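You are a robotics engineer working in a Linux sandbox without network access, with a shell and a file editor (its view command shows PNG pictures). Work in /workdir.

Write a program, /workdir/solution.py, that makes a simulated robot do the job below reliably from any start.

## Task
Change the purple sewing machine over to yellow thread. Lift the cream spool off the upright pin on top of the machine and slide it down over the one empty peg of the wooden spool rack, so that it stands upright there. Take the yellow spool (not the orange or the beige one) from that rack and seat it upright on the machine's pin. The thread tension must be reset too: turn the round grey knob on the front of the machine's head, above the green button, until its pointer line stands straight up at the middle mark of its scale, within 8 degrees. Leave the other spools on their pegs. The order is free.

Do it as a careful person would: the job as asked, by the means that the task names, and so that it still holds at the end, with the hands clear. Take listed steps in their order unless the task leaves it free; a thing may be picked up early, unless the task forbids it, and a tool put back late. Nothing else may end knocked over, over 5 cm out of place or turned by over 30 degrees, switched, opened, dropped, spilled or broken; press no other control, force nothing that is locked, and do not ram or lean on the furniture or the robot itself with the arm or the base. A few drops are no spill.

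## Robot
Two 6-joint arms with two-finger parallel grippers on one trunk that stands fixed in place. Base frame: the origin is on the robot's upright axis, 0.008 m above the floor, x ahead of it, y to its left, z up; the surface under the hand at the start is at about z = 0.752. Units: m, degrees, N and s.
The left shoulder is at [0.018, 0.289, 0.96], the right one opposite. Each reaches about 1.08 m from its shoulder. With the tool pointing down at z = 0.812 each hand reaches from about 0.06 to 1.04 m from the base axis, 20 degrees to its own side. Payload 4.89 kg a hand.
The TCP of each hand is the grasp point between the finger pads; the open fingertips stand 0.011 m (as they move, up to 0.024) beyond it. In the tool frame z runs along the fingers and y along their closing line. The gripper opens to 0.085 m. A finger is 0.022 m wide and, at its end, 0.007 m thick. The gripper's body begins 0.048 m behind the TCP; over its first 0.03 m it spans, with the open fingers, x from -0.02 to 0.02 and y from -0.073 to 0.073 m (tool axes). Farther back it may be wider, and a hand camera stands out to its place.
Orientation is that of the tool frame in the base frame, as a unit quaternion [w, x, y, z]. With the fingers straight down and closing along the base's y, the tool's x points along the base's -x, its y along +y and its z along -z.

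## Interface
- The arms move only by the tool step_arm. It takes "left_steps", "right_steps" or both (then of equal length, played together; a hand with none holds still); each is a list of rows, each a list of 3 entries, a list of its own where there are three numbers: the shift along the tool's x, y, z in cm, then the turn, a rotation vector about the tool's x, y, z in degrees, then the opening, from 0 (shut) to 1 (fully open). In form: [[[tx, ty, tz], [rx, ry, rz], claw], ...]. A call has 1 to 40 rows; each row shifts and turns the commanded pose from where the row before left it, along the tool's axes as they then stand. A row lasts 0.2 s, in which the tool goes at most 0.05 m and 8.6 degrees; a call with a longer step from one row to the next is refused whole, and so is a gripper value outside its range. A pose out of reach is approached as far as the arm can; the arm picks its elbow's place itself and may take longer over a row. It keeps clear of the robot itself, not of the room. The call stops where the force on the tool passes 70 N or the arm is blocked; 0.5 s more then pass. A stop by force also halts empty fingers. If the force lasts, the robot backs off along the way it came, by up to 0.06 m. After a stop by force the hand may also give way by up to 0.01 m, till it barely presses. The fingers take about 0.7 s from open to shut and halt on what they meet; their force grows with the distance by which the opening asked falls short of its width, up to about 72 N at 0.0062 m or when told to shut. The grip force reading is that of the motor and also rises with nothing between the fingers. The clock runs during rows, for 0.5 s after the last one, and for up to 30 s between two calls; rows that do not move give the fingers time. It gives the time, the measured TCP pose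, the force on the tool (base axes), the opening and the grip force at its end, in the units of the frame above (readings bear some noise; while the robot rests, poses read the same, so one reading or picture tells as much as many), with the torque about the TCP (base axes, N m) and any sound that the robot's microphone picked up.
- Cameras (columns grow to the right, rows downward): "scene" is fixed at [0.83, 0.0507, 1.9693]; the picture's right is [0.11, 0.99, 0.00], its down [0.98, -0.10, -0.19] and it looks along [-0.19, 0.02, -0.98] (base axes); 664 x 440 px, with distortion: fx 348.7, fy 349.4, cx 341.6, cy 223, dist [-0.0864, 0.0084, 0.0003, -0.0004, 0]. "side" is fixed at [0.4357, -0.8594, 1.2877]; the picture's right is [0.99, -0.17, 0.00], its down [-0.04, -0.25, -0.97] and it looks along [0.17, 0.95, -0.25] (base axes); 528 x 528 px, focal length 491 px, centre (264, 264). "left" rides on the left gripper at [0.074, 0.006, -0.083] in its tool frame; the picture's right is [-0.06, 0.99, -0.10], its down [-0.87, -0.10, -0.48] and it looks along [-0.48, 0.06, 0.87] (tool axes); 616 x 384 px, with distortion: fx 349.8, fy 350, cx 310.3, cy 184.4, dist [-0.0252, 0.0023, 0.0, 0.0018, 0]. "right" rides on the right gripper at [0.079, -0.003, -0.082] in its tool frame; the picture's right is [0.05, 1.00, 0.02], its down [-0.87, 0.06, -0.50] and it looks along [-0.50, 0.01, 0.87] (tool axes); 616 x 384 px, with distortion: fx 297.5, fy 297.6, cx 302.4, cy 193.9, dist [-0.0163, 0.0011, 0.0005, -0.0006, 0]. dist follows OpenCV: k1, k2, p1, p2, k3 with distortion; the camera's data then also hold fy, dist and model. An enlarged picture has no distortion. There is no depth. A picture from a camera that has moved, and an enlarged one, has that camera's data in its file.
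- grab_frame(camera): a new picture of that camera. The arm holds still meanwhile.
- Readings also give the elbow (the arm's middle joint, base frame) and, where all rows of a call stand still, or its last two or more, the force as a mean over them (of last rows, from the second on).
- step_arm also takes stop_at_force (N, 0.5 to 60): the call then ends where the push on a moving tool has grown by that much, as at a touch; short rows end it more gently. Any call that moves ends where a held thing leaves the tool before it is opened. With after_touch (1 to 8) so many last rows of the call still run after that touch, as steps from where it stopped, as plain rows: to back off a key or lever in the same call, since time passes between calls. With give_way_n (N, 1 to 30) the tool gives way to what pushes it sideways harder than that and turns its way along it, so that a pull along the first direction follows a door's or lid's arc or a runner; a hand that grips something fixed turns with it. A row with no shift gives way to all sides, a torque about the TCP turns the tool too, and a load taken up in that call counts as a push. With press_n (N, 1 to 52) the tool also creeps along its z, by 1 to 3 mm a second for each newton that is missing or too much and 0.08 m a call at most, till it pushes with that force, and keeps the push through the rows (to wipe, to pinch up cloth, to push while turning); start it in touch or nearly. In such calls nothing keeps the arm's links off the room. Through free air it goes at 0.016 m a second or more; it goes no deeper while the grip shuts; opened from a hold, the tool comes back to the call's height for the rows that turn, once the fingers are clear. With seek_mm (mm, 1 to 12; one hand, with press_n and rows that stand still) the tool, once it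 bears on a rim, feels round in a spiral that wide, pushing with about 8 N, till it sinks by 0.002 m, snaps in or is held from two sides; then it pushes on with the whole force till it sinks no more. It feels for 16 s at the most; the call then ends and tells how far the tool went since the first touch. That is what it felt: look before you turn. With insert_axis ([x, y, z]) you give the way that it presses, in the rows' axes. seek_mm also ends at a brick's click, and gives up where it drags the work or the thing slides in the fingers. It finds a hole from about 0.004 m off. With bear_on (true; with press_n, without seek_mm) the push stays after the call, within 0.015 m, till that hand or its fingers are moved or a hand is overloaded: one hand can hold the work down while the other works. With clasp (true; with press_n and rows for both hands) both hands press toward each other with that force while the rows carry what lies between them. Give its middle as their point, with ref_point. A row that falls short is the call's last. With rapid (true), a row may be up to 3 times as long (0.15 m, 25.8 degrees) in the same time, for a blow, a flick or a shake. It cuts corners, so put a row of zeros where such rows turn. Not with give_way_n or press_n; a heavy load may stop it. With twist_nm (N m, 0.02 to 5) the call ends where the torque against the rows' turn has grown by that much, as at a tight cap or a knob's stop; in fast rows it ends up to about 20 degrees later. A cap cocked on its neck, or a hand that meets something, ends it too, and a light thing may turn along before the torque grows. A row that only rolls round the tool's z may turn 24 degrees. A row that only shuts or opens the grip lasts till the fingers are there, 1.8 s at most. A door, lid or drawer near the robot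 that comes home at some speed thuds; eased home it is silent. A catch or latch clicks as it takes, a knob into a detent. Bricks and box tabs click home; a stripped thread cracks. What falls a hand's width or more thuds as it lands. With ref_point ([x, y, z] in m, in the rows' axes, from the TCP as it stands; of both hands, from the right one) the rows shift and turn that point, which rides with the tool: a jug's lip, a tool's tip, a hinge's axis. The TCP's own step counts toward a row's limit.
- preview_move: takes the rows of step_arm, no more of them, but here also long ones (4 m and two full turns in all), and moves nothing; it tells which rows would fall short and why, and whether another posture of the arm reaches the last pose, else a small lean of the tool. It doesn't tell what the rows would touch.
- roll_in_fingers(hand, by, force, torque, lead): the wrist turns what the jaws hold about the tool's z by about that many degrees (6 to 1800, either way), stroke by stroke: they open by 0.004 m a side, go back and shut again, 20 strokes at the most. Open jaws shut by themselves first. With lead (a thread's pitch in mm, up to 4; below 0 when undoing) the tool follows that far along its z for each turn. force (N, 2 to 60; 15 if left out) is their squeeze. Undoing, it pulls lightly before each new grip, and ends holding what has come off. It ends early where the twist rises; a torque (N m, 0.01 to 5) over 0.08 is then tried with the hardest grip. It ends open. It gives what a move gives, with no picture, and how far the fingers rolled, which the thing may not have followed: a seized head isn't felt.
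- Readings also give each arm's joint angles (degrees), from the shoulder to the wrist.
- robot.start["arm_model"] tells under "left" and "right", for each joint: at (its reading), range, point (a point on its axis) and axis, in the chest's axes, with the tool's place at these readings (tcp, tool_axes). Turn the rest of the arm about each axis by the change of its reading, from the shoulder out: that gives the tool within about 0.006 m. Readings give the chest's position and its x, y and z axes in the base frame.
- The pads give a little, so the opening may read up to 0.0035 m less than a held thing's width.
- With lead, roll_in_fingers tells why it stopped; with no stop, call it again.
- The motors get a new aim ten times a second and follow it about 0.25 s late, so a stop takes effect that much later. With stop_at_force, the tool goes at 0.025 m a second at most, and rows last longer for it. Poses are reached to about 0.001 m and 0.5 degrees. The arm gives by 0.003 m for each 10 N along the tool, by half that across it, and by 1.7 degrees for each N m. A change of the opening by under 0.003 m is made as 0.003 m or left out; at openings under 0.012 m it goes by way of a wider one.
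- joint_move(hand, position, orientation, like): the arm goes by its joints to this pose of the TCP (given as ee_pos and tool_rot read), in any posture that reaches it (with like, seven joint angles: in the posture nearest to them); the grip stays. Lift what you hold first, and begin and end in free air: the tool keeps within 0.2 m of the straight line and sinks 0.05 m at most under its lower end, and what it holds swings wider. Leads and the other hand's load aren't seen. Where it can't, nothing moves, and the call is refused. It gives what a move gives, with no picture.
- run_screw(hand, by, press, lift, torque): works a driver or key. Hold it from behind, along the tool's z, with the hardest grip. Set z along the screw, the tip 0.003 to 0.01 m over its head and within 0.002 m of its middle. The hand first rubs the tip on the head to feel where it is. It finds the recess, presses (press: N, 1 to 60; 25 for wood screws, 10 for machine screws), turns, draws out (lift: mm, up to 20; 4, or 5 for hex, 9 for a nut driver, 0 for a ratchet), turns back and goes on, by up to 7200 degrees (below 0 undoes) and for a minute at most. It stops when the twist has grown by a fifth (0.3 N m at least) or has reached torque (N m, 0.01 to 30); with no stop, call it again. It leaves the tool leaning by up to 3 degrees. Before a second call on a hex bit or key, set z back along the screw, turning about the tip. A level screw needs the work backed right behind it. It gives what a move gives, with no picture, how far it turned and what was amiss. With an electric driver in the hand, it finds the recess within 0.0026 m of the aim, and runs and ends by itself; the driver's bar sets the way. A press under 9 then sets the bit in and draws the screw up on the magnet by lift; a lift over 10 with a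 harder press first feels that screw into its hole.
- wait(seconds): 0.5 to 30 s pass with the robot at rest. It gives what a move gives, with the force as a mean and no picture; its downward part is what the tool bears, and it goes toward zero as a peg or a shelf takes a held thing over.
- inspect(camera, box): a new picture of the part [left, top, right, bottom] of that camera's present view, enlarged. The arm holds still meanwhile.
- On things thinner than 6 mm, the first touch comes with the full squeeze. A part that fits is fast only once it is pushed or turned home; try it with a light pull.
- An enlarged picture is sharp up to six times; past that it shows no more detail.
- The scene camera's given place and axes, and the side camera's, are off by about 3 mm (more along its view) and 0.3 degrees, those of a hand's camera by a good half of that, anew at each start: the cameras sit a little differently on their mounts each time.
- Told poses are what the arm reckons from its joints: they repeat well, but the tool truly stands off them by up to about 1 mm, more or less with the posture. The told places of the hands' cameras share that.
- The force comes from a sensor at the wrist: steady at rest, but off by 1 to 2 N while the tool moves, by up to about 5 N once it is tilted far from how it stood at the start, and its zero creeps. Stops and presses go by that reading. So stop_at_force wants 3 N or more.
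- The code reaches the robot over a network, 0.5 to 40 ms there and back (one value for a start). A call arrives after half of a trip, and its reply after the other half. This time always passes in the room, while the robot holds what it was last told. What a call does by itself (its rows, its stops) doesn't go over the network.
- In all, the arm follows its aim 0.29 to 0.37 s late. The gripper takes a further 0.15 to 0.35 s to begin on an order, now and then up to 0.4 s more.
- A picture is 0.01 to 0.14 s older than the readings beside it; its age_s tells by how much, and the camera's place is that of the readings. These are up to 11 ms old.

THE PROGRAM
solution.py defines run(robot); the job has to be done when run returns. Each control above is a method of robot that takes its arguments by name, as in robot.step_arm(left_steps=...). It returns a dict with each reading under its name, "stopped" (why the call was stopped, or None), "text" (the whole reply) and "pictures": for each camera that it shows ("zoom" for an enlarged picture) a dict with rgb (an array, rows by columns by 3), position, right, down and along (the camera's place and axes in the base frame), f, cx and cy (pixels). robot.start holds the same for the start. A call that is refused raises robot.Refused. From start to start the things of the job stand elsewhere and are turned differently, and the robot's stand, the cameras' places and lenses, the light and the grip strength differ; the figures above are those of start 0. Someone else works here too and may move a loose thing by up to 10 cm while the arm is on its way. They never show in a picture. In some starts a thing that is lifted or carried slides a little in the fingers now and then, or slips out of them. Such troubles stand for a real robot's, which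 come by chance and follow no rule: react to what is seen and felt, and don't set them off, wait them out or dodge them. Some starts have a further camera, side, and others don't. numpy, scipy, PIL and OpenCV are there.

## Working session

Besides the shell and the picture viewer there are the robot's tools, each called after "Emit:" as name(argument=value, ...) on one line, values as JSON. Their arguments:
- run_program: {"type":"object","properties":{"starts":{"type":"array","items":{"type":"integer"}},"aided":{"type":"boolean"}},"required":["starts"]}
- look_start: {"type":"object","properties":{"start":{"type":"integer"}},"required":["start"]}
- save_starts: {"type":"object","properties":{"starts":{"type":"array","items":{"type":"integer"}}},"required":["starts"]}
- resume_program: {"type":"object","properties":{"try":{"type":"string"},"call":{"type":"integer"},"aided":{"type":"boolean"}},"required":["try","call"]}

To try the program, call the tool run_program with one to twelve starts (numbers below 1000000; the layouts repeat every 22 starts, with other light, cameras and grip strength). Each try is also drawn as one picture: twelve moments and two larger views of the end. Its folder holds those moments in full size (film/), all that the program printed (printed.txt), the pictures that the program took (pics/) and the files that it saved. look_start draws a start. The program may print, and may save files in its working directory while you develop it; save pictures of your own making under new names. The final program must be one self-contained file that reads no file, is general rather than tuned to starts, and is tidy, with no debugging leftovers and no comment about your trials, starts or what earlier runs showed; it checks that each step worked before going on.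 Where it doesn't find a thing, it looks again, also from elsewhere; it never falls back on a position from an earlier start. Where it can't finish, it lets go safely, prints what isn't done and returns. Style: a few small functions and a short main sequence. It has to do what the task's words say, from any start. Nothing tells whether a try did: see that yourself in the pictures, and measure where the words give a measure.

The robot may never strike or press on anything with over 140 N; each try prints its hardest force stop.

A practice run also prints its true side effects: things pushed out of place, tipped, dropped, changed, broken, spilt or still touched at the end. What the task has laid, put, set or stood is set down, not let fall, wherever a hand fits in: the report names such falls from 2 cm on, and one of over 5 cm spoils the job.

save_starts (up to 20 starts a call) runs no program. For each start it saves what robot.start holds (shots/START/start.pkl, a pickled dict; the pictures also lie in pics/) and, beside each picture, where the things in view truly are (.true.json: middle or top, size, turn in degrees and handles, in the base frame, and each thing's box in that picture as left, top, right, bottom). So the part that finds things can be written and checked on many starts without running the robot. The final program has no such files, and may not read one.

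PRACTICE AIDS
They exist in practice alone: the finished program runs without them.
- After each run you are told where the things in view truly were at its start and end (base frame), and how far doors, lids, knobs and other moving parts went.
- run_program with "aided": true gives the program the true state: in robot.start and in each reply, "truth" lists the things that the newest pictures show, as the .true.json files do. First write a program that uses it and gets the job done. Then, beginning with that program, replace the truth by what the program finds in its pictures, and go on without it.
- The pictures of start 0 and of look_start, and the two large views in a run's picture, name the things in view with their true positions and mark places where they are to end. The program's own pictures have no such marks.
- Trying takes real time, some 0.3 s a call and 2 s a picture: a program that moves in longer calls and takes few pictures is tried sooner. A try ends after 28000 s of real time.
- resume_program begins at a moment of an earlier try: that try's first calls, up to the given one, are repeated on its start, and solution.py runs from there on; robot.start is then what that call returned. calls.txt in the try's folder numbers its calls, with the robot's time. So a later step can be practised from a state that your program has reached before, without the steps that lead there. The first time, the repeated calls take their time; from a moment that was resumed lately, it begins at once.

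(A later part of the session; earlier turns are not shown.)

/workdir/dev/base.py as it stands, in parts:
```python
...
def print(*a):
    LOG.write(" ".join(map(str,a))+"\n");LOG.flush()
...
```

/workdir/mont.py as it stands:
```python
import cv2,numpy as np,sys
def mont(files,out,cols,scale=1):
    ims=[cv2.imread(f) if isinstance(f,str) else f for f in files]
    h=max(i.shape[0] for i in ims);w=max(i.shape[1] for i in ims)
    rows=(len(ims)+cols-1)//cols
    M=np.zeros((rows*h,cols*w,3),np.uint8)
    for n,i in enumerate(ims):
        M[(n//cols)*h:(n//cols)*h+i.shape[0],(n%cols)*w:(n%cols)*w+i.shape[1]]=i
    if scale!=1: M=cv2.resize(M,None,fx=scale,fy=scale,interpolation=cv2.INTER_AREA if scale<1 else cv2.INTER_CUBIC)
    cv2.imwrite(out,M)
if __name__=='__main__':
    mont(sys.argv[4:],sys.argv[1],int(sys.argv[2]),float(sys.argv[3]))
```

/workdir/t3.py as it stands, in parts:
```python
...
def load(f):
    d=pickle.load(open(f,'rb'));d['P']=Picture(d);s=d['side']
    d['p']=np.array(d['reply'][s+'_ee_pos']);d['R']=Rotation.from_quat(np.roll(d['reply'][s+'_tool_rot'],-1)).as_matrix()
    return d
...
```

```bash
cd /workdir && cat src/e_job.py
```

```text
def overviews(arms, area):
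    """Pictures of an area, from the fixed camera first and then from the hands."""
    TAG("scene")  #D
    yield Picture(arms[0].robot.grab_frame(camera="scene")["pictures"]["scene"])
    for arm, aside in itertools.product(arms, (0.6, 0.1)):
        pose = np.array([0.25 + 0.4 * area[0], aside * arm.shoulder[1], 1.33]), frame(0, 80, 0)
        if arm.reaches(pose):
            yield arm.look([pose])[0]


def survey(arms, sight, area, pitch, read, name):
    """Sight a thing, and look at it with a hand from one place after another till read finds it."""
    for arm in arms:
        arm.park()
    for picture, turn in zip(overviews(arms, area), (0, 12, -12, 25, -25)):
        for arm in arms:
            arm.park()
        guess = sight(picture)
        TAG(name.replace(" ", "").replace("'", ""))  #D
        for arm in sorted(arms, key=lambda a: (a.loaded, norm(a.shoulder - guess[0]))) if guess else ():
            viewpoints = arm.viewpoints(guess[0], frame(guess[1] + turn, pitch, 0), 0.41)
            if arm.reaches(*viewpoints):
                found = read(arm.look(viewpoints), *guess)
                arm.park()
                log("ERR survey", name, arm.side, turn, found and found[0])  #D
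                if found:
                    return found
    raise Trouble(f"{name} was not found")


def find_pin(arms):
    def read(pictures, middle, _):
        tops = triangulate(pictures, spool_ends, middle, 0.25, 0.1)
        return Site(max(tops, key=UP.dot), []) if len(tops) else None

    return survey(arms, sight_machine, MACHINE_AREA, 47, read, "the spool on the machine")


def find_empty_peg(arms):
    def read(pictures, middle, _):
        tops = largest_group(triangulate(pictures, spool_ends, middle, 0.28, 0.08))
        gaps = empty_pegs(tops) if len(tops) > 6 else []
        return Site(gaps[0], tops) if len(gaps) == 1 else None

    return survey(arms, sight_rack, RACK_AREA, 80, read, "the empty peg")


def find_yellow(arms):
    def read(pictures, middle, _):
        tops = largest_group(triangulate(pictures, spool_ends, middle, 0.28, 0.08))
        yellow = np.array([is_yellow(pictures, top) for top in tops])
        return Site(tops[yellow][0], tops[~yellow]) if yellow.sum() == 1 else None

    return survey(arms, sight_rack, RACK_AREA, 80, read, "the yellow spool")


def find_knob(arms):
    def sight_head(picture):
        machine = sight_machine(picture)
        return machine and (machine[0] + 0.2 * level(machine[1] + 90) - 0.15 * UP, machine[1])

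    def read(pictures, head, azimuth):
        buttons = triangulate(pictures, green_buttons, head, 0.3, 0.1)
        return (fit_knob(pictures, buttons[0] + 0.06 * UP, azimuth, 0.03)[0], azimuth) if len(buttons) else None

    return survey(arms, sight_head, MACHINE_AREA, 42, read, "the tension knob")


def close_views(arm, site, azimuth):
    return arm.viewpoints(site.top - 0.025 * UP, frame(azimuth, 55, 0), 0.24)


def clearance(site, azimuth):
    """Room that fingers, knuckles, palm and camera keep from the neighbouring spools and the step under them."""
    parts = [(0.008, 0.024, 0.012), (-0.025, 0.04, 0.008), (-0.06, 0, 0.035), (-0.11, 0, 0.035)]
    rooms = [norm((site.top + ahead * level(azimuth) + aside * level(azimuth + side) - other)[:2])
             - radius - SPOOL_RADIUS - 0.7 * max(other[2] - site.top[2], 0)
             for other in site.neighbours for ahead, aside, radius in parts for side in (-90, 90)]
    return min(rooms + [0.008])


def approach(arm, site, pitch, *via):
    """The roomiest azimuth from which the arm can look at a site and work there, or None."""
    turns = sorted(range(-120, 121, 15) if len(site.neighbours) else (-10, 0, 10), key=abs)
    for azimuth in sorted(bearing(site.top - arm.shoulder) + turns, key=lambda a: -clearance(site, a)):
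        poses = [(site.top + height * UP, frame(azimuth + margin, pitch, 0))
                 for height, margin in ((0.06, 0), (-0.03, -4), (-0.03, 4), (0.06, 0))]
        if clearance(site, azimuth) > -0.012 and arm.reaches(*via, *close_views(arm, site, azimuth), *poses):
            return azimuth
    return None


def choose_grasp(arms, source, seat):
    """An arm, a pitch and an azimuth with which to take a spool from source so that it can be put on seat."""
    nearest = sorted(arms, key=lambda arm: sum(norm(site.top - arm.shoulder) for site in (source, seat)))
    options = [(arm, pitch, approach(arm, source, pitch), approach(arm, seat, pitch))
               for pitch in (42, 50, 36) for arm in nearest]
    log("ERR options", [(o[0].side[0], o[1], *[a and round(a) for a in o[2:]]) for o in options])  #D
    for arm, pitch, azimuth, seat_azimuth in options:
        if azimuth is not None and seat_azimuth is not None:
            return arm, pitch, azimuth
    raise Trouble("neither arm reaches both places")


def see_spool(arm, site, azimuth, yellow):
    """The top of the spool that should stand at a site."""
    pictures = arm.look(close_views(arm, site, azimuth))
    tops = triangulate(pictures, spool_ends, site.top, 0.012, 0.009)
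    log("ERR see", (tops - site.top) * 1e3)  #D
    if len(tops) == 0 or is_yellow(pictures, tops[0]) != yellow:
        raise Trouble("the spool does not stand where it should")
    return tops[0]


def spool_in_hand(arm, pitch):
    """Lower end and axis of the spool between the fingers."""
    axis = arm.axes @ frame(0, pitch, 0)[2]
    middle = arm.position + (GRASP_DEPTH - SPOOL_LENGTH / 2) * axis
    nominal = middle  #D
    middle, axis, clarity = fit_spool(arm.picture(), middle, axis, arm.axes[:, 1])
    log("ERR hand", (middle - nominal) @ arm.axes @ frame(0, pitch, 0).T * 1e3, "tilt", np.degrees(axis @ np.cross(arm.axes[:, 1], UP)), "q", clarity * 10)  #D
    if clarity < 0.3:
        raise Trouble("no spool shows between the fingers")
    return middle - SPOOL_LENGTH / 2 * axis, axis


def lift_off(arm, site, pitch, azimuth, yellow):
    """Take the spool at a site and draw it straight up off its peg."""
    TAG("spool")  #D
    top = see_spool(arm, site, azimuth, yellow)
    arm.gap = 2 * SPOOL_RADIUS + 0.016
    arm.move(top + 0.04 * UP, frame(azimuth, pitch, 0))
    if arm.feel(top - GRASP_DEPTH * UP - arm.position):
        raise Trouble("the fingers met something on their way down")
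    TAG("between")  #D
    spool_in_hand(arm, pitch)
    arm.grip(0)
    arm.move(arm.position + (SPOOL_LENGTH + 0.012) * UP, step=0.006)
    if not arm.loaded:
        raise Trouble("the spool is not in the fingers")


def line_up(arm, pitch, point):
    """Hold the spool upright, however it has slid in the fingers, with its lower end at point."""
    end, axis = spool_in_hand(arm, pitch)
    tilt = np.cross(axis, UP)
    for share in (1, 0.6, 0) if norm(tilt) > 0.06 else (0,):
        turn = Rotation.from_rotvec(share * tilt).as_matrix()
        pose = point + turn @ (arm.position - end), turn @ arm.axes
        if share == 0 or arm.reaches(pose):
            return arm.move(*pose)


def slide_on(arm, pitch, foot):
    """Lower the held spool over the peg at foot, and tell whether it went all the way down."""
    line_up(arm, pitch, foot + (SPOOL_LENGTH + 0.004) * UP)
    above = arm.position

    def left_to_go():
        return arm.position[2] - above[2] + SPOOL_LENGTH + 0.004

    arm.feel(-(left_to_go() + 0.014) * UP, step=0.002)
    log("ERR left", left_to_go() * 1e3)  #D
    if left_to_go() > SPOOL_LENGTH / 2:
        arm.play(press_n=6, seek_mm=5, insert_axis=(-UP @ arm.axes).tolist())
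        log("ERR seek", left_to_go() * 1e3, (arm.position - above)[:2] * 1e3)  #D
    if 0.003 < left_to_go() < 0.035:
        arm.feel(-(left_to_go() + 0.014) * UP, force=10, step=0.002)
        log("ERR push", left_to_go() * 1e3)  #D
    if -0.009 < left_to_go() < 0.012:
        return True
    arm.move(above + 0.008 * UP, step=0.01)
    return False


def put_on(arm, site, pitch, yellow):
    """Seat the held spool at a site, let go, and see that it stands there."""
    azimuth = approach(arm, site, pitch)
    if azimuth is None:
        raise Trouble("the peg is out of reach")
    TAG("peg")  #D
    foot, clarity = fit_peg(arm.look(close_views(arm, site, azimuth)), site.top - SPOOL_LENGTH * UP)
    log("ERR peg", round(azimuth), (foot - site.top)[:2] * 1e3, "q", clarity * 10)  #D
    if clarity < 0.33:
        raise Trouble("the bare peg does not show where it should")
    top = foot + SPOOL_LENGTH * UP
    arm.move(top + 0.055 * UP, frame(azimuth, pitch, 0))
    TAG("held")  #D
    if not any(slide_on(arm, pitch, foot) for _ in range(3)):
        raise Trouble("the spool does not go down over the peg")
    let_go(arm)
    TAG("check")  #D
    see_spool(arm, site._replace(top=top), azimuth, yellow)


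def let_go(arm):
    arm.grip(2 * SPOOL_RADIUS + 0.009)
    arm.move(arm.position + 0.06 * UP, step=0.01)


def stand_on_table(arm, pitch):
    """Get rid of a held spool gently, between the rack and the machine."""
    place = np.append((RACK_AREA + MACHINE_AREA + arm.shoulder * [0, 1, 0])[:2] / 2, TRAVEL_HEIGHT)
    arm.travel(place, frame(0, pitch, 0))
    arm.feel(-0.4 * UP)
    let_go(arm)


def move_spool(arms, find_source, find_seat, yellow):
    """Bring a spool from its peg to another, looking afresh after each mishap."""
    arm = pitch = None
    for _ in range(4):
        try:
            seat = find_seat()
            if not (arm and arm.loaded):
                source = find_source()
                arm, pitch, azimuth = choose_grasp(arms, source, seat)
                lift_off(arm, source, pitch, azimuth, yellow)
            return put_on(arm, seat, pitch, yellow)
        except Trouble as trouble:
            log("ERR TROUBLE", trouble)  #D
            print(f"Setback: {trouble}.")
    if arm and arm.loaded:
        stand_on_table(arm, pitch)
    raise Trouble(f"the {'yellow spool is not on the pin' if yellow else 'cream spool is not on the rack'}")


def change_thread(arms):
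    pin = find_pin(arms)
    move_spool(arms, lambda: pin, lambda: find_empty_peg(arms), yellow=False)
    move_spool(arms, lambda: find_yellow(arms), lambda: pin, yellow=True)


def turn_knob(arm, face, azimuth, angle):
    """Pinch the knob from above and below, clear of the lever beside it, and turn it clockwise by angle."""
    before = face - 0.05 * level(azimuth)
    arm.gap = 2 * KNOB_RADIUS + 0.016
    arm.move(before, frame(azimuth, 0, 90 - angle / 2))
    if arm.feel(face - 0.013 * level(azimuth) - arm.position):
        arm.move(before)
        return
    arm.grip(2 * KNOB_RADIUS - 0.004)
    arm.play(4 * [[[0, 0, 0], [0, 0, angle / 4], arm.gap / FULL_GAP]], twist_nm=1.0)
    arm.grip(2 * KNOB_RADIUS + 0.016)
    arm.move(before)


def reset_tension(arms):
    """Turn the knob till its pointer is seen to stand straight up."""
    arm = arms[0]
    face, azimuth = find_knob(arms)
    posture = arm.reading("joint angles")
    above = face - 0.12 * level(azimuth) + 0.22 * UP
    arm.swing(above, frame(azimuth, 0, 90), WRIST_HIGH)
    try:
        for distance in (0.19, 0.18, 0.2, 0.17, 0.21):
            TAG("knob")  #D
            pictures = arm.look(arm.viewpoints(face, frame(azimuth + 10, 17, 90), distance))
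            seen, angle, contrast = fit_knob(pictures, face, azimuth, 0.02)
            log("ERR knob", (seen - face) * 1e3, angle, "q", contrast * 100)  #D
            if contrast > 0.025:
                if abs(angle) < 3:
                    return
                turn_knob(arm, seen, azimuth, float(np.clip(-angle, -42, 42)))
        raise Trouble("the pointer was not seen to stand straight up")
    finally:
        arm.move(above - 0.22 * UP)
        arm.move(above)
        arm.swing(*arm.home, posture)


def run(robot):
    arms = Arm(robot, "left"), Arm(robot, "right")
    for name, step in (("changing the thread", change_thread), ("resetting the tension", reset_tension)):
        try:
            step(arms)
        except (Trouble, robot.Refused) as trouble:
            log("ERR NOT DONE", trouble)  #D
            print(f"Not done: {name}; {trouble}.")
```

```bash
cd /workdir && cat src/b_holes.py src/c_fits.py; cat dev/wrap.py; cat errs.py build.py
```

```text
def greenness(colours):
    """Above zero for green, below zero for purple."""
    return colours @ np.array([-0.5, 1.0, -0.5], np.float32)


def pits(values, points, radii, least):
    """Points where values dip by least or more below an even ring of the given radii."""
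    cell = norm(points[0, 1] - points[0, 0])
    values = cv2.GaussianBlur(values, (0, 0), 0.15 * radii[0] / cell)
    ring = np.array([np.roll(values, np.rint(r * level(a)[:2] / cell).astype(int), (0, 1))
                     for r, a in zip(itertools.cycle(radii), range(0, 360, 20))])
    rim = ring.min(axis=0)
    score = np.nan_to_num(2 * rim - ring.max(axis=0) - values)
    n = round(0.85 * radii[0] / cell)
    found = []
    for i, j in np.argwhere((score > least) & (score == ndimage.maximum_filter(score, 4 * n))):
        if min(i, j) > 2 * n and max(i, j) < len(values) - 2 * n:
            patch = np.s_[i - n:i + n + 1, j - n:j + n + 1]
            depth = np.expm1(values[patch] - rim[i, j]) / np.expm1(values[i, j] - rim[i, j])
            weight = np.nan_to_num(np.clip(depth - 0.3, 0, 0.35))
            found.append(np.tensordot(weight, points[patch]) / weight.sum())
    return np.reshape(found, (-1, 3))


def spool_ends(picture, centre, half):
    """Dark holes in pale discs, as points in the level plane through centre."""
    points = grid(centre, level(0), level(90), half + 0.02, np.clip(half / 250, 0.0005, 0.0015))
    return pits(np.maximum(picture.colours(points).mean(axis=-1), np.log(45)), points, (0.008, 0.0105), 0.08)


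def green_buttons(picture, centre, half):
    """Green dots, as points in the plane through centre that faces the camera."""
    points = grid(centre, *picture.axes[:2], half + 0.04, 0.001)
    red, green, blue = np.moveaxis(np.nan_to_num(picture.colours(points)), -1, 0)
    lead = green - np.maximum(red, blue)
    dots = cv2.GaussianBlur(lead, (0, 0), 5) - cv2.GaussianBlur(lead, (0, 0), 12)
    return points[(dots > 0.1) & (dots == ndimage.maximum_filter(dots, 41))]


def meet(eyes, points):
    """The point nearest to the rays from eyes through points, and by how much they miss it."""
    across = [np.eye(3) - np.outer(d, d) for d in unit(np.array(points) - eyes)]
    spot = np.linalg.lstsq(sum(across), sum(a @ e for a, e in zip(across, eyes)), rcond=None)[0]
    return spot, max(norm(a @ (spot - e)) for a, e in zip(across, eyes))


def triangulate(pictures, finder, centre, half, rise):
    """Places within half of centre, and within rise of its height, that finder sees in all pictures."""
    eyes = np.array([picture.eye for picture in pictures])
    seen = [finder(picture, centre, half) for picture in pictures]
    limit = 0.005 * norm(eyes[0] - centre)
    found = []
    for pair in itertools.product(seen[0], seen[-1]) if all(map(len, seen)) else ():
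        spot = meet(eyes[[0, -1]], pair)[0]
        others = [s[np.argmax(unit(s - e) @ (spot - e))] for s, e in zip(seen[1:-1], eyes[1:-1])]
        spot, miss = meet(eyes, [pair[0], *others, pair[1]])
        if miss < limit and norm(spot - centre) < half and abs(spot[2] - centre[2]) < rise:
            found.append(spot)
    return np.reshape(sorted(found, key=lambda spot: norm(spot - centre)), (-1, 3))


def sight_machine(picture):
    """Rough middle of the purple machine and the azimuth that faces it, or None."""
    points = grid(MACHINE_AREA, level(0), level(90), 0.6, 0.002)
    green = greenness(picture.colours(points))
    purple = cv2.GaussianBlur(np.nan_to_num(np.nanmedian(green) - green), (0, 0), 1.5)
    blobs = ndimage.label(ndimage.binary_closing(ndimage.binary_opening(purple > 0.08, iterations=2), iterations=8))[0]
    body = blobs == 1 + np.argmax(np.bincount(blobs[purple > 0.13], minlength=2)[1:])
    if body.sum() < 2500:
        return None
    dy, dx = np.gradient(ndimage.gaussian_filter(body.astype(float), 3))
    return points[body].mean(axis=0), np.angle(np.sum((dx + 1j * dy) ** 4), deg=True) / 4


def sight_rack(picture):
    """Rough middle of the rack's spool tops and the azimuth that faces the rack, or None."""
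    ends = spool_ends(picture, RACK_AREA, 0.65)
    apart = norm(ends[:, None] - ends, axis=-1)
    ends = largest_group(ends[(apart < 0.032).sum(axis=1) == 1])
    if len(ends) < 7:
        return None
    along = np.linalg.svd(ends - ends.mean(axis=0))[2][0]
    return ends.mean(axis=0), bearing(along) % 180 - 90


def largest_group(tops):
    """The largest set of spool tops that stand next to each other."""
    if len(tops) == 0:
        return tops
    groups = connected_components(norm(tops[:, None] - tops, axis=-1) < 0.095)[1]
    return tops[groups == np.bincount(groups).argmax()]



def empty_pegs(tops):
    """Where a spool top is missing from the rack's rectangular pattern."""
    near = 1.45 * np.median(np.sort(norm(tops[:, None] - tops, axis=-1))[:, 1])
    gaps = []
    for a, b, c in itertools.permutations(tops, 3):
        corner = max(norm(b - a), norm(c - a)) < near and abs(unit(b - a) @ unit(c - a)) < 0.2
        if corner and norm(b + c - a - np.array([*tops, *gaps]), axis=1).min() > 0.02:
            gaps.append(b + c - a)
    return gaps


def is_yellow(pictures, top):
    """Whether the thread below a spool's top is a strong yellow, taking that top as white."""
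    shades = []
    for picture in pictures:
        front = unit((picture.eye - top) * [1, 1, 0])
        thread = grid(top + SPOOL_RADIUS * front - SPOOL_LENGTH / 2 * UP, np.cross(front, UP) / 2, UP, 0.014, 0.002)
        end = grid(top, level(0), level(90), 0.01, 0.002)
        shades.append(np.subtract(*(np.median(picture.colours(part), axis=(0, 1)) for part in (thread, end))))
    hue, saturation, _ = cv2.cvtColor(np.exp([[np.nanmean(shades, axis=0)]]), cv2.COLOR_RGB2HSV)[0, 0]
    return 33 < hue < 68 and saturation > 0.48


def edge(picture, points, across):
    """How clearly an edge runs along each row of points, from 0 to 1."""
    step = 0.0025 * across * norm(points - picture.eye, axis=-1, keepdims=True)
    change = np.nan_to_num(picture.colours(points + step) - picture.colours(points - step))
    change = norm(ndimage.uniform_filter1d(change, 5, axis=-2), axis=-1)
    return np.mean(change / (change + 0.3), axis=-1)


def sides(picture, middle, axis, radius, length):
    """How clearly both sides of a cylinder show."""
    across = unit(np.cross(axis, picture.eye - middle))
    line = middle + axis * length * np.linspace(-0.5, 0.5, 40)[:, None]
    return sum(edge(picture, line + r * across, across) for r in (-radius, radius)) / 2


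def rim(picture, middle, axis, radius):
    """How clearly the near half of a circle shows."""
    across = unit(np.cross(axis, picture.eye - middle))
    angles = np.linspace(-1.2, 1.2, 25)[:, None]
    return edge(picture, middle + radius * (np.sin(angles) * across + np.cos(angles) * np.cross(across, axis)), axis)


def best_fit(score, spans):
    """The values within plus or minus spans that score highest, and their score."""
    found = differential_evolution(lambda x: -score(x.T[:, None]), [(-s, s) for s in spans], strategy="rand1bin",
                                   popsize=40, maxiter=150, tol=0.001, polish=False, updating="deferred", vectorized=True)
    return found.x, -found.fun


def fit_peg(pictures, foot):
    """Where the bare peg near foot stands, and how clearly it shows."""
    def score(x):
        middle = foot + 0.022 * UP + x @ np.eye(2, 3)
        return np.mean([sides(picture, middle, UP, PEG_RADIUS, 0.03) for picture in pictures], axis=0)

    x, clarity = best_fit(score, (0.01, 0.01))
    return foot + x @ np.eye(2, 3), clarity


def fit_spool(picture, middle, axis, hinge):
    """Middle and axis of a spool that may have slid from there and tipped about hinge, and how clearly it shows."""
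    def pose(x):
        return middle + x[..., :3] @ [np.cross(hinge, axis), hinge, axis], unit(axis + x[..., 3:] * np.cross(hinge, axis))

    def score(x):
        centre, up = pose(x)
        rims = [rim(picture, centre + end * height * SPOOL_LENGTH * up, up, radius * SPOOL_RADIUS)
                for end in (-1, 1) for height, radius in ((0.5, 1), (0.46, 1), (0.46, 0.87))]
        return (np.mean(rims, axis=0) + sides(picture, centre, up, 0.95 * SPOOL_RADIUS, 0.8 * SPOOL_LENGTH)) / 2

    x, clarity = best_fit(score, (0.014, 0.006, 0.014, 0.4))
    return *pose(x), clarity


def fit_knob(pictures, face, azimuth, span):
    """Middle of the grey knob's face, its pointer's clockwise angle from straight up, and the pointer's contrast."""
    axes = np.array([level(azimuth - 90), UP, level(azimuth)])
    ring = level(np.arange(0, 360, 8)) @ axes

    def colour(points):
        return np.mean([np.nan_to_num(picture.colours(points)) for picture in pictures], axis=(0, -2))

    def pointer(x):
        angle = x[..., 3]
        line = face + (x[..., :3] + level(90 - angle) * KNOB_RADIUS * np.linspace(0.3, 0.83, 20)[:, None]) @ axes
        across = 0.0019 * level(-angle) @ axes
        return np.array([colour(line + side * across) - colour(line + 0.2 * side * across) for side in (-1, 1)])

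    def score(x):
        centre = face + x[..., :3] @ axes
        disc = colour(centre + 0.7 * KNOB_RADIUS * ring) - colour(centre + 1.2 * KNOB_RADIUS * ring)
        outline = np.mean([edge(picture, centre + KNOB_RADIUS * ring, ring) for picture in pictures], axis=0)
        return greenness(disc) + 2 * greenness(pointer(x)).min(axis=0) + outline / 2

    x = best_fit(score, (span, span, span, 180))[0]
    line = x + best_fit(lambda change: pointer(x + change)[..., 1].mean(axis=0), (0.002, 0.002, 0.004, 10))[0]
    return face + x[:3] @ axes, line[3], greenness(pointer(line)).min()


import pickle, time, traceback
np.set_printoptions(precision=4, suppress=True, linewidth=200)
_LOG = open("log.txt", "w")
_STATE = {"n": 0, "tag": "", "truth": {}, "reply": None}
def log(*a):
    _LOG.write(" ".join(map(str, a)) + "\n"); _LOG.flush()
def TAG(t):
    _STATE["tag"] = t; log("##", t)
def TRUE(name, key="centre"):
    t = _STATE["truth"].get(name)
    return np.array(t[key], float) if t else np.full(3, np.nan)
def ZOOM(arm, picture, target, distance):
    if distance < 0.3 and _STATE["truth"]:
        u, v = picture.project(target); h = 0.045 * picture.focal[0] / distance
        arm.robot.inspect(camera=arm.side, box=[int(max(0, u - h)), int(max(0, v - h)), int(u + h), int(v + h)])
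class _Spy:
    def __init__(s, robot):
        s._r, s.start, s.Refused = robot, robot.start, robot.Refused
        s._note(robot.start)
    def _note(s, r):
        if r.get("truth"):
            _STATE["truth"].update({t["name"]: t for t in (r["truth"]["things"] if isinstance(r["truth"], dict) else r["truth"])})
        if "left_ee_pos" in r:
            _STATE["reply"] = {k: v for k, v in r.items() if k.startswith(("left", "right", "clock"))}
    def __getattr__(s, name):
        def call(**kw):
            try:
                r = getattr(s._r, name)(**kw)
            except s.Refused as e:
                log(name, "REFUSED", e); raise
            s._note(r)
            h = kw.get("hand") or ("left" if "left_steps" in kw else "right")
            if name == "preview_move":
                log("preview", h, r["text"][:150])
            elif name in ("grab_frame", "inspect"):
                for cam, p in r["pictures"].items():
                    _STATE["n"] += 1
                    f = "p%03d_%s_%s.pkl" % (_STATE["n"], _STATE["tag"], cam)
                    pickle.dump(dict(p, truth=dict(_STATE["truth"]), reply=_STATE["reply"], side=kw["camera"]), open(f, "wb"))
                    log("pic", f)
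            else:
                log(name, h, {k: v for k, v in kw.items() if k in ("stop_at_force", "press_n", "seek_mm", "give_way_n", "twist_nm")}, "t", r["clock"], r[h + "_ee_pos"], "F", r[h + "_wrist_force"], "gap", r[h + "_finger_gap"], "q", r[h + "_joint angles"], r["stopped"], "|", [l for l in r["text"].splitlines() if not l.startswith(("left_","right_","chest","clock","truth"))][:2] if not r["stopped"] else "")
            return r
        return call
_run = run
def run(robot):
    try:
        _run(_Spy(robot))
    except Exception:
        log(traceback.format_exc()); print('CRASH', traceback.format_exc()[-200:])
import sys,re,glob
for r in sorted(glob.glob('runs/%s*'%sys.argv[1])):
    L=[l[4:] for l in open(r+'/log.txt') if l.startswith('ERR') and (len(sys.argv)<3 or re.search(sys.argv[2],l))]
    s='|'.join(L).replace('[','').replace(']','').replace("'",'').replace('the ','').replace(',','').replace('None','-')
    print('==',r.split('start')[1],re.sub(r'\s+',' ',re.sub(r'-?\d+\.\d*(e[-+]\d+)?',lambda m:'%.1f'%float(m.group()),s)))
import sys,glob,re
parts=sorted(glob.glob('src/*.py'))
s=''.join(open(p).read() for p in parts)
if sys.argv[1]=='final':
    s=''.join(l for l in s.splitlines(True) if not l.rstrip().endswith('#D'))
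else:
    for extra in sys.argv[2:]: s+=open(extra).read()
    s+=open('dev/wrap.py').read()
open('solution.py','w').write(s);compile(s,'solution.py','exec');print(len(s.splitlines()),'lines')
```

```bash
cd /workdir && ls runs/011_start1026 | head -100 | tr '\n' ' '; echo; grep -n "ERR knob" runs/011_start1026/log.txt; n=$(grep -n "ERR knob" runs/011_start1026/log.txt | head -1 | cut -d: -f1); sed -n "$n,$((n+28))p" runs/011_start1026/log.txt | cut -c1-220
```

```text
calls.txt film film.png log.txt p001__left.pkl p002__right.pkl p003_scene_scene.pkl p004_thespoolonthemachine_right.pkl p005_thespoolonthemachine_right.pkl p006_thespoolonthemachine_right.pkl p007_scene_scene.pkl p008_theemptypeg_right.pkl p009_theemptypeg_right.pkl p010_theemptypeg_right.pkl p011_spool_left.pkl p012_spool_left.pkl p013_spool_left.pkl p014_between_left.pkl p015_peg_left.pkl p016_peg_left.pkl p017_peg_left.pkl p018_held_left.pkl p019_check_left.pkl p020_check_left.pkl p021_check_left.pkl p022_scene_scene.pkl p023_theyellowspool_right.pkl p024_theyellowspool_right.pkl p025_theyellowspool_right.pkl p026_spool_right.pkl p027_spool_right.pkl p028_spool_right.pkl p029_between_right.pkl p030_peg_right.pkl p031_peg_right.pkl p032_peg_right.pkl p033_held_right.pkl p034_check_right.pkl p035_check_right.pkl p036_check_right.pkl p037_scene_scene.pkl p038_thetensionknob_left.pkl p039_thetensionknob_left.pkl p040_thetensionknob_left.pkl p041_knob_left.pkl p042_knob_left.pkl p043_knob_left.pkl p044_knob_left.pkl p045_knob_left.pkl p046_knob_left.pkl p047_knob_left.pkl p048_knob_left.pkl p049_knob_left.pkl p050_knob_left.pkl p051_knob_left.pkl p052_knob_left.pkl p053_knob_left.pkl p054_knob_left.pkl p055_knob_left.pkl pics printed.txt solution.py 
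191:ERR knob [-1.8414 -4.1551 -0.6696] -38.48585412928897 q 7.3925853
206:ERR knob [-1.1339 -4.1723 -1.0234] 27.359886813363893 q 8.430445
218:ERR knob [-1.2818 -4.1833 -0.9434] 26.655243389918095 q 7.199621
230:ERR knob [-0.7191 -4.3643 -0.9327] 25.82955652890648 q 8.611441
242:ERR knob [-1.095  -4.2549 -0.7659] 25.56695270969231 q 6.754422
ERR knob [-1.8414 -4.1551 -0.6696] -38.48585412928897 q 7.3925853
step_arm left {} t 201.5 [0.7373, 0.2352, 0.9524] F [1.1, 1.2, -0.3] gap 0.048 q [9.7, 27.5, 0.0, 109.0, 46.6, -105.9, 109.4] None | ["left joints allow a turn about the tool's z of: [280.0, -60.0]"]
step_arm left {'stop_at_force': 4} t 204.5 [0.7737, 0.2394, 0.9535] F [0.4, 0.8, 0.1] gap 0.048 q [8.6, 30.6, 0.0, 103.4, 44.0, -104.7, 109.4] None | ["left joints allow a turn about the tool's z of: [280.0, -60.0]"]
step_arm left {} t 221.9 [0.7727, 0.2384, 0.9512] F [-1.6, -1.8, -5.7] gap 0.0376 q [8.7, 30.8, 0.0, 103.6, 44.5, -105.0, 108.1] None | ["left joints allow a turn about the tool's z of: [280.0, -60.0]"]
step_arm left {'twist_nm': 1.0} t 224.2 [0.7719, 0.24, 0.9528] F [-8.2, 2.0, -0.2] gap 0.032 q [8.6, 30.4, 0.0, 103.4, 43.3, -104.9, 72.1] None | ["left joints allow a turn about the tool's z of: [240.0, -100.0]"]
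step_arm left {} t 226.1 [0.771, 0.2401, 0.9531] F [-1.5, 1.9, 0.3] gap 0.048 q [8.6, 30.3, 0.0, 103.6, 43.3, -104.9, 72.4] None | ["left joints allow a turn about the tool's z of: [240.0, -100.0]"]
step_arm left {} t 227.3 [0.7392, 0.2351, 0.9537] F [0.8, 1.0, -0.1] gap 0.0477 q [9.8, 27.6, 0.0, 108.5, 45.8, -106.1, 71.2] None | ["left joints allow a turn about the tool's z of: [240.0, -100.0]"]
## knob
step_arm left {} t 229.1 [0.714, 0.1891, 1.0066] F [0.2, 1.2, -0.4] gap 0.0477 q [19.5, 26.2, 0.0, 89.8, 5.8, -123.9, 101.7] None | ["left joints allow a turn about the tool's z of: [270.0, -70.0]"]
step_arm left {} t 230.8 [0.714, 0.1892, 1.0066] F [0.0, 1.2, -0.4] gap 0.0851 q [19.5, 26.1, 0.0, 89.8, 5.8, -123.9, 101.7] None | ["left joints allow a turn about the tool's z of: [270.0, -70.0]"]
pic p044_knob_left.pkl
step_arm left {} t 232.2 [0.7019, 0.1768, 0.9658] F [0.1, 1.1, -0.5] gap 0.0851 q [21.3, 28.6, 0.0, 92.7, 10.3, -125.7, 102.4] None | ["left joints allow a turn about the tool's z of: [270.0, -70.0]"]
pic p045_knob_left.pkl
step_arm left {} t 233.7 [0.696, 0.1902, 0.9217] F [0.2, 0.6, 0.4] gap 0.0851 q [20.1, 30.4, 0.0, 97.2, 16.5, -124.3, 102.4] None | ["left joints allow a turn about the tool's z of: [270.0, -70.0]"]
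pic p046_knob_left.pkl
ERR knob [-1.1339 -4.1723 -1.0234] 27.359886813363893 q 8.430445
step_arm left {} t 236.7 [0.7378, 0.2354, 0.953] F [0.6, 0.8, -0.3] gap 0.0483 q [9.8, 27.6, 0.0, 109.0, 46.7, -106.0, 76.5] None | ["left joints allow a turn about the tool's z of: [250.0, -90.0]"]
step_arm left {'stop_at_force': 4} t 239.5 [0.7716, 0.2391, 0.9519] F [0.1, 1.1, -0.8] gap 0.0483 q [8.7, 30.6, 0.0, 103.8, 44.7, -104.9, 76.5] stopped in row 11 (left hand): the force on the tool changed by as much as w
step_arm left {} t 240.7 [0.738, 0.2347, 0.9536] F [1.0, 0.7, -0.7] gap 0.0483 q [9.8, 27.6, 0.0, 108.9, 46.7, -106.1, 76.5] None | ["left joints allow a turn about the tool's z of: [250.0, -90.0]"]
## knob
step_arm left {} t 242.6 [0.6946, 0.1899, 1.0159] F [0.2, 1.5, -0.3] gap 0.0483 q [20.2, 23.7, 0.0, 92.0, 5.0, -124.5, 102.3] None | ["left joints allow a turn about the tool's z of: [270.0, -70.0]"]
step_arm left {} t 244.2 [0.6946, 0.19, 1.0158] F [0.0, 1.3, -0.4] gap 0.0851 q [20.2, 23.7, 0.0, 92.0, 5.0, -124.6, 102.3] None | ["left joints allow a turn about the tool's z of: [270.0, -70.0]"]
pic p047_knob_left.pkl
step_arm left {} t 245.7 [0.6819, 0.175, 0.9692] F [-0.2, 1.1, 0.5] gap 0.0851 q [22.4, 26.7, 0.0, 95.0, 10.1, -126.6, 103.1] None | ["left joints allow a turn about the tool's z of: [270.0, -70.0]"]
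pic p048_knob_left.pkl
step_arm left {} t 247.1 [0.675, 0.1911, 0.9218] F [-0.4, 0.9, 0.0] gap 0.0851 q [20.9, 28.6, 0.0, 100.6, 18.2, -125.3, 102.6] None | ["left joints allow a turn about the tool's z of: [270.0, -70.0]"]
pic p049_knob_left.pkl
ERR knob [-1.2818 -4.1833 -0.9434] 26.655243389918095 q 7.199621
step_arm left {} t 250.0 [0.7377, 0.2354, 0.9537] F [0.4, 0.8, -0.2] gap 0.0483 q [9.9, 27.5, 0.0, 108.8, 46.4, -106.5, 76.4] None | ["left joints allow a turn about the tool's z of: [250.0, -90.0]"]
```

Emit:
save_starts(starts=[1026,1027,1028,1029,1030,1031,1032,1033])

```text
shots/1026: start.pkl, pics/000_scene.true.json, pics/000_right.true.json, pics/000_left.true.json, pics/000_side.true.json
shots/1027: start.pkl, pics/000_scene.true.json, pics/000_right.true.json, pics/000_left.true.json, pics/000_side.true.json
shots/1028: start.pkl, pics/000_scene.true.json, pics/000_right.true.json, pics/000_left.true.json, pics/000_side.true.json
shots/1029: start.pkl, pics/000_scene.true.json, pics/000_right.true.json, pics/000_left.true.json, pics/000_side.true.json
shots/1030: start.pkl, pics/000_scene.true.json, pics/000_right.true.json, pics/000_left.true.json, pics/000_side.true.json
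shots/1031: start.pkl, pics/000_scene.true.json, pics/000_right.true.json, pics/000_left.true.json, pics/000_side.true.json
shots/1032: start.pkl, pics/000_scene.true.json, pics/000_right.true.json, pics/000_left.true.json, pics/000_side.true.json
shots/1033: start.pkl, pics/000_scene.true.json, pics/000_right.true.json, pics/000_left.true.json, pics/000_side.true.json
```

```bash
cd /workdir && cat show.py; cd runs/011_start1026 && python ../../show.py ../../my/k1026.png 3 0 p041*.pkl p042*.pkl p043*.pkl p044*.pkl p045*.pkl p046*.pkl
```

```text
import sys,pickle,cv2,numpy as np
from mont import mont
out,cols,rot=sys.argv[1],int(sys.argv[2]),int(sys.argv[3])
ims=[]
for f in sys.argv[4:]:
    i=cv2.imread(f) if f.endswith('png') else pickle.load(open(f,'rb'))['rgb'][:,:,::-1]
    i=np.ascontiguousarray(i[::-1,::-1] if rot else i)
    cv2.putText(i,f.replace('runs/','').replace('pics/',''),(3,12),0,0.45,(0,255,255),1)
    ims.append(i)
mont(ims,out,cols)
```

View /workdir/my/k1026.png

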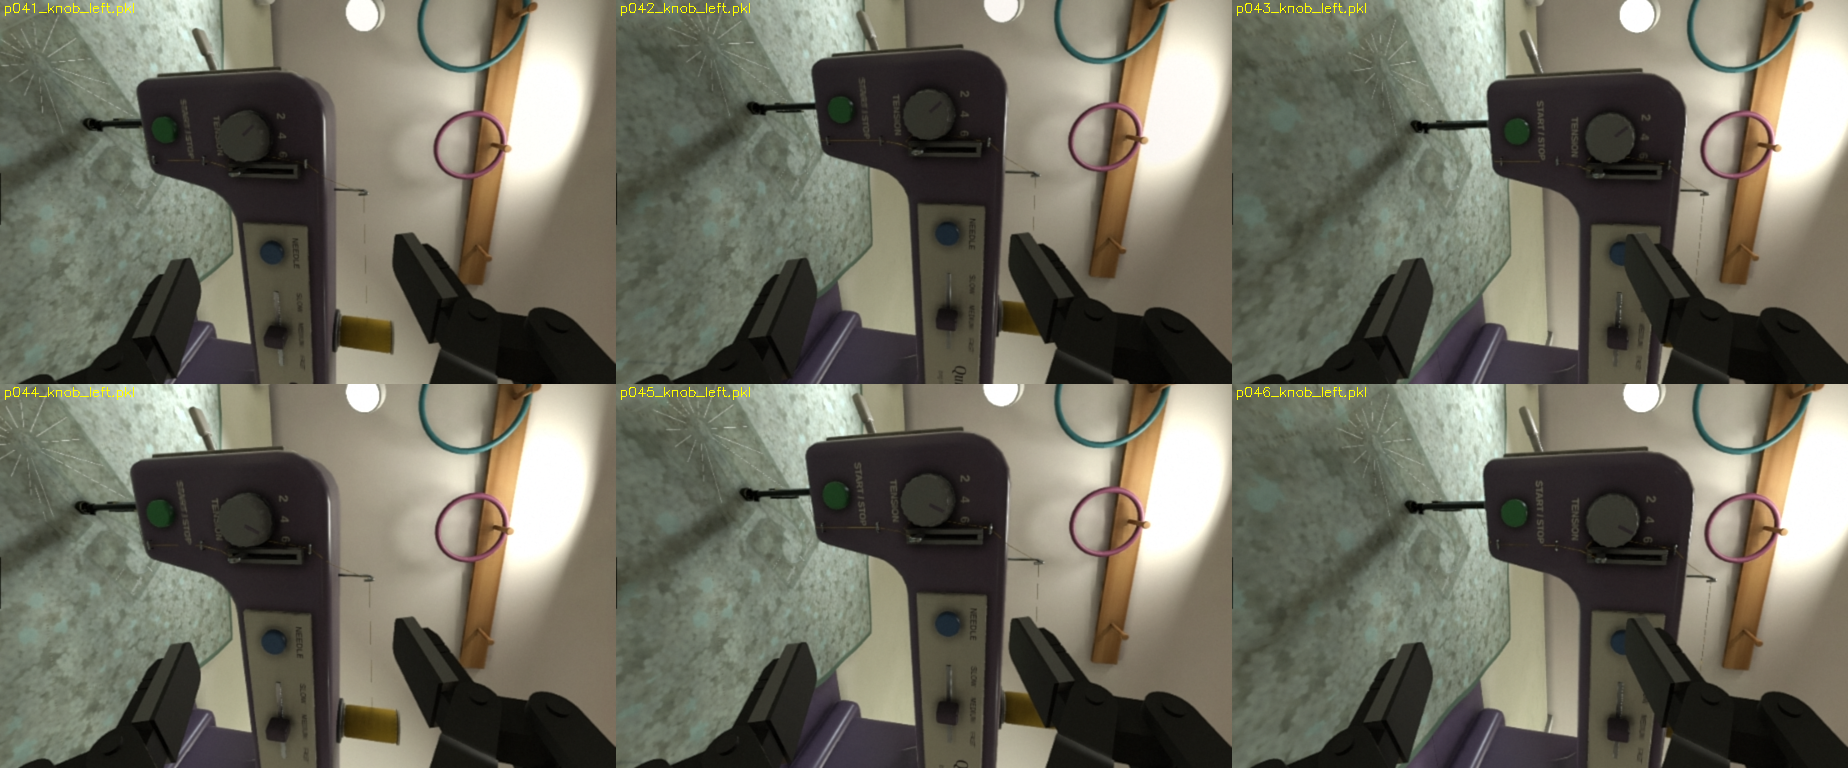

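```bash
cd /workdir && python - <<'E'
import json,glob
for s in range(1026,1034):
    seen={}
    for f in glob.glob(f'shots/{s}/pics/*.true.json'):
        d=json.load(open(f))
        for t in (d['things'] if isinstance(d,dict) else d):
            seen[t['name']]=t
    for n,t in seen.items():
        if 'knob' in n or 'tension' in n: print(s,{k:v for k,v in t.items() if k!='box'})
print(list(seen))
E
for s in 1026 1027 1028 1029 1030 1031 1032 1033; do n=$(grep -n "ERR knob" runs/011_start$s/log.txt | head -1 | cut -d: -f1); echo $s; sed -n "$((n+2)),$((n+4))p" runs/011_start$s/log.txt | sed 's/ q .*//;s/step_arm left//'; done
```

```text
1026 {'name': 'tension dial', 'centre': [0.79, 0.244, 0.952], 'handles': [[0.789, 0.244, 0.952]], 'moves': 'turns', 'axis': [1.0, 0.1, 0.0], 'pivot': [0.796, 0.244, 0.952], 'now': -38.0, 'shut_open': [-40.0, 40.0]}
1027 {'name': 'tension dial', 'centre': [0.865, 0.206, 0.956], 'handles': [[0.863, 0.206, 0.956]], 'moves': 'turns', 'axis': [1.0, -0.02, 0.0], 'pivot': [0.87, 0.206, 0.956], 'now': -38.0, 'shut_open': [-40.0, 40.0]}
1028 {'name': 'tension dial', 'centre': [0.793, 0.25, 0.938], 'handles': [[0.791, 0.25, 0.938]], 'moves': 'turns', 'axis': [1.0, 0.01, 0.0], 'pivot': [0.798, 0.25, 0.938], 'now': -38.0, 'shut_open': [-40.0, 40.0]}
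1029 {'name': 'tension dial', 'centre': [0.917, 0.076, 0.955], 'handles': [[0.915, 0.076, 0.955]], 'moves': 'turns', 'axis': [1.0, -0.02, 0.0], 'pivot': [0.922, 0.076, 0.955], 'now': -38.0, 'shut_open': [-40.0, 40.0]}
1030 {'name': 'tension dial', 'centre': [0.918, 0.172, 0.939], 'handles': [[0.916, 0.172, 0.939]], 'moves': 'turns', 'axis': [1.0, 0.04, 0.0], 'pivot': [0.923, 0.172, 0.939], 'now': -38.0, 'shut_open': [-40.0, 40.0]}
1031 {'name': 'tension dial', 'centre': [0.904, 0.205, 0.944], 'handles': [[0.902, 0.205, 0.944]], 'moves': 'turns', 'axis': [1.0, 0.02, 0.0], 'pivot': [0.909, 0.205, 0.944], 'now': -38.0, 'shut_open': [-40.0, 40.0]}
1032 {'name': 'tension dial', 'centre': [0.936, 0.164, 0.948], 'handles': [[0.934, 0.164, 0.948]], 'moves': 'turns', 'axis': [1.0, -0.02, 0.0], 'pivot': [0.941, 0.164, 0.948], 'now': -38.0, 'shut_open': [-40.0, 40.0]}
1033 {'name': 'tension dial', 'centre': [0.819, 0.329, 0.954], 'handles': [[0.817, 0.329, 0.954]], 'moves': 'turns', 'axis': [1.0, 0.1, 0.0], 'pivot': [0.824, 0.329, 0.954], 'now': -38.0, 'shut_open': [-40.0, 40.0]}
['cream thread spool', 'free rack peg', 'yellow thread spool', 'spool pin', 'tension dial', 'orange thread spool', 'red thread spool', 'pink thread spool', 'brown thread spool', 'green thread spool']
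1026
 {'stop_at_force': 4} t 204.5 [0.7737, 0.2394, 0.9535] F [0.4, 0.8, 0.1] gap 0.048
 {} t 221.9 [0.7727, 0.2384, 0.9512] F [-1.6, -1.8, -5.7] gap 0.0376
 {'twist_nm': 1.0} t 224.2 [0.7719, 0.24, 0.9528] F [-8.2, 2.0, -0.2] gap 0.032
1027
 {'stop_at_force': 4} t 194.4 [0.8452, 0.2058, 0.9577] F [7.4, 0.2, 2.6] gap 0.0485
 {} t 197.5 [0.844, 0.2054, 0.9567] F [4.0, 0.4, 2.9] gap 0.0317
 {'twist_nm': 1.0} t 199.3 [0.8439, 0.2052, 0.9555] F [4.0, 0.4, -0.8] gap 0.0317
1028
 {'stop_at_force': 4} t 208.6 [0.7735, 0.2492, 0.9402] F [0.7, 4.3, -2.2] gap 0.0484
 {} t 211.9 [0.7728, 0.2487, 0.9388] F [-3.2, 3.1, -2.2] gap 0.0319
 {'twist_nm': 1.0} t 213.7 [0.7726, 0.2488, 0.9382] F [1.7, 0.5, -5.5] gap 0.0316
1029
 {'stop_at_force': 4} t 188.3 [0.8976, 0.0733, 0.9554] F [0.0, 1.1, -2.2] gap 0.0483
 {} t 191.0 [0.8976, 0.0733, 0.9553] F [-1.1, 1.7, -1.0] gap 0.032
 {'twist_nm': 1.0} t 192.8 [0.8974, 0.0733, 0.9542] F [-2.7, 1.9, -1.8] gap 0.032
1030
 {'stop_at_force': 4} t 185.7 [0.8944, 0.1713, 0.942] F [-2.0, 0.3, 4.8] gap 0.0483
 {} t 188.4 [0.8941, 0.1704, 0.939] F [-1.3, -2.0, 4.4] gap 0.0307
 {'twist_nm': 1.0} t 190.2 [0.894, 0.1703, 0.9385] F [-1.6, -2.2, 2.8] gap 0.0307
1031
 {'stop_at_force': 4} t 193.6 [0.8837, 0.2048, 0.9438] F [-4.0, -2.8, 2.5] gap 0.0483
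 {} t 196.5 [0.8835, 0.2048, 0.9437] F [-6.7, -2.6, 3.8] gap 0.0315
 {'twist_nm': 1.0} t 198.4 [0.8832, 0.2047, 0.9439] F [-2.2, -2.2, 2.6] gap 0.0315
1032
 {'stop_at_force': 4} t 194.0 [0.9159, 0.1634, 0.9477] F [-0.3, -0.8, -4.1] gap 0.0484
 {} t 196.6 [0.9157, 0.1635, 0.9487] F [1.3, -1.0, -4.7] gap 0.0316
 {'twist_nm': 1.0} t 198.3 [0.9158, 0.1633, 0.9478] F [-2.1, -0.4, -4.1] gap 0.0316
1033
 {'stop_at_force': 4} t 194.0 [0.7988, 0.3276, 0.955] F [-0.9, 0.1, -2.0] gap 0.0483
 {} t 196.5 [0.7985, 0.3272, 0.9538] F [1.7, -2.6, -1.6] gap 0.0318
 {'twist_nm': 1.0} t 198.4 [0.7983, 0.3271, 0.9538] F [-1.4, -3.6, -1.2] gap 0.0315
```

```bash
cd /workdir && python errs.py 011 '^ERR (options|peg|left|seek|push)' | sed 's/options \([^|]\{0,48\}\)[^|]*/opt \1/g'; for s in 1027 1033; do n=$(grep -n "ERR left" runs/011_start$s/log.txt | head -1 | cut -d: -f1); echo $s; sed -n "$((n-3)),$((n+9))p" runs/011_start$s/log.txt | sed 's/ q \[[^]]*\]//;s/step_arm //;s/|.*//' | cut -c1-150; done
```

```text
== 1026 opt (l 42 -16 6) (r 42 22 11) (l 50 -16 6) (r 50 22 |peg 6 5.2 1.6 q 5.0 |left -2.1 |opt (r 42 101 22) (l 42 -127 -16) (r 50 101 22) (l 5|peg 22 1.0 0.4 q 7.6 |left 30.9 |seek -2.1 2.8 -0.1 
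== 1027 opt (l 42 -18 15) (r 42 18 40) (l 50 -18 15) (r 50 1|peg 15 0.9 -0.3 q 3.9 |left 12.2 |push 11.8 |opt (r 42 94 18) (l 42 72 -18) (r 50 94 18) (l 50 72|peg 18 0.5 0.5 q 6.6 |left 50.0 |seek -0.0 2.8 -0.4 
== 1028 opt (l 42 -17 -7) (r 42 22 -2) (l 50 -17 -7) (r 50 2|peg -7 4.3 4.3 q 5.9 |left -0.4 |opt (r 42 86 22) (l 42 -132 -17) (r 50 86 22) (l 50 |peg 22 0.6 -0.5 q 7.5 |left 49.6 |seek -0.2 0.2 1.6 
== 1029 opt (r 42 10 -14) (l 42 - -15) (r 50 10 -14) (l 50 -|peg -14 2.3 -0.5 q 4.4 |left 37.7 |seek -2.2 -2.6 0.5 |opt (r 42 83 10) (l 42 - -) (r 50 83 10) (l 50 - -) |peg 10 -1.4 -1.2 q 7.7 |left -0.3 
== 1030 opt (r 42 15 -16) (l 42 - -18) (r 50 15 -16) (l 50 -|peg -16 -1.4 1.1 q 6.2 |left -0.3 |opt (r 42 80 15) (l 42 - -) (r 50 80 15) (l 50 - -) |peg 15 -0.1 0.4 q 7.5 |left 7.4 |push 0.1 
== 1031 opt (l 42 -17 10) (r 42 17 6) (l 50 -17 10) (r 50 17|peg 10 1.2 2.7 q 4.5 |left -0.4 |opt (r 42 102 17) (l 42 - -17) (r 50 102 17) (l 50 -|peg 17 -0.0 -0.4 q 7.5 |left 0.7 
== 1032 opt (l 42 - -3) (r 42 14 -14) (l 50 - -3) (r 50 14 -|peg -14 2.5 -0.6 q 4.1 |left 43.7 |seek 3.7 -1.1 0.7 |push 3.7 |opt (r 42 86 14) (l 42 44 -) (r 50 86 14) (l 50 44 -|peg 14 -0.3 1.6 q 6.9 |left 49.6 |seek -1.2 2.0 0.8 
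== 1033 opt (l 42 -11 56) (r 42 26 -) (l 50 -11 56) (r 50 26|peg 56 -1.6 -0.2 q 6.2 |left 41.7 |seek 11.7 1.4 3.2 |push 11.0 |opt (l 42 82 -11) (r 42 102 26) (l 50 82 -11) (r 50 |peg -11 -0.1 0.6 q 6.9 |left -0.0 
1027
ERR hand [-0.8089  1.8842  1.2628] tilt -1.0489460956909566 q 4.677832126617432
left {} t 69.2 [0.3675, 0.195, 0.8764] F [3.5, 1.3, 1.3] gap 0.0293 None 
left {'stop_at_force': 4} t 74.9 [0.3672, 0.1946, 0.8296] F [3.7, 1.2, 3.0] gap 0.0293 stopped in row 26 (left hand): the force on the tool changed by
ERR left 12.200000000000047
left {'stop_at_force': 10} t 76.3 [0.3671, 0.1945, 0.8292] F [3.2, 0.5, 3.6] gap 0.0293 stopped in row 4 (left hand): the force on the tool changed by
ERR push 11.800000000000091
left {} t 77.8 [0.3671, 0.1944, 0.8292] F [3.9, 0.4, 1.5] gap 0.0413 None 
left {} t 80.0 [0.367, 0.1947, 0.8892] F [3.3, 0.6, 1.3] gap 0.0413 None 
## check
left {} t 81.9 [0.2887, 0.2499, 0.9556] F [2.1, 0.7, 1.7] gap 0.0413 None 
left {} t 83.6 [0.2888, 0.2498, 0.9555] F [2.2, 0.7, 1.6] gap 0.0852 None 
pic p019_check_left.pkl
left {} t 85.1 [0.3126, 0.1984, 0.975] F [2.3, 0.6, 1.1] gap 0.0852 None 
1033
ERR hand [1.7217 1.2135 0.3907] tilt -1.7067578131031511 q 5.5332982540130615
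left {} t 67.7 [0.3355, 0.2636, 0.8732] F [-2.3, 0.2, -3.5] gap 0.0301 None 
left {'stop_at_force': 4} t 70.5 [0.3359, 0.2637, 0.8559] F [-2.5, -1.1, -2.3] gap 0.0301 stopped in row 11 (left hand): the force on the tool changed
ERR left 41.70000000000002
left {'press_n': 6, 'seek_mm': 5} t 78.3 [0.3369, 0.2668, 0.8259] F [-2.6, 0.1, -2.4] gap 0.0301 stopped in row 2 (left hand): it sank and bears again
ERR seek 11.699999999999992 [1.4 3.2]
left {'stop_at_force': 10} t 79.6 [0.3368, 0.267, 0.8252] F [-2.5, 0.2, -2.3] gap 0.0301 stopped in row 4 (left hand): the force on the tool changed b
ERR push 11.00000000000007
left {} t 81.0 [0.3366, 0.2669, 0.8252] F [-2.4, -0.2, -4.2] gap 0.0413 None 
left {} t 83.3 [0.3369, 0.267, 0.8853] F [-2.3, -0.2, -4.2] gap 0.0413 None 
## check
left {} t 85.0 [0.2562, 0.2473, 0.9459] F [-1.3, -0.4, -3.0] gap 0.0413 None 
left {} t 86.7 [0.2562, 0.2472, 0.9459] F [-1.5, -0.5, -2.8] gap 0.0851 None 
```

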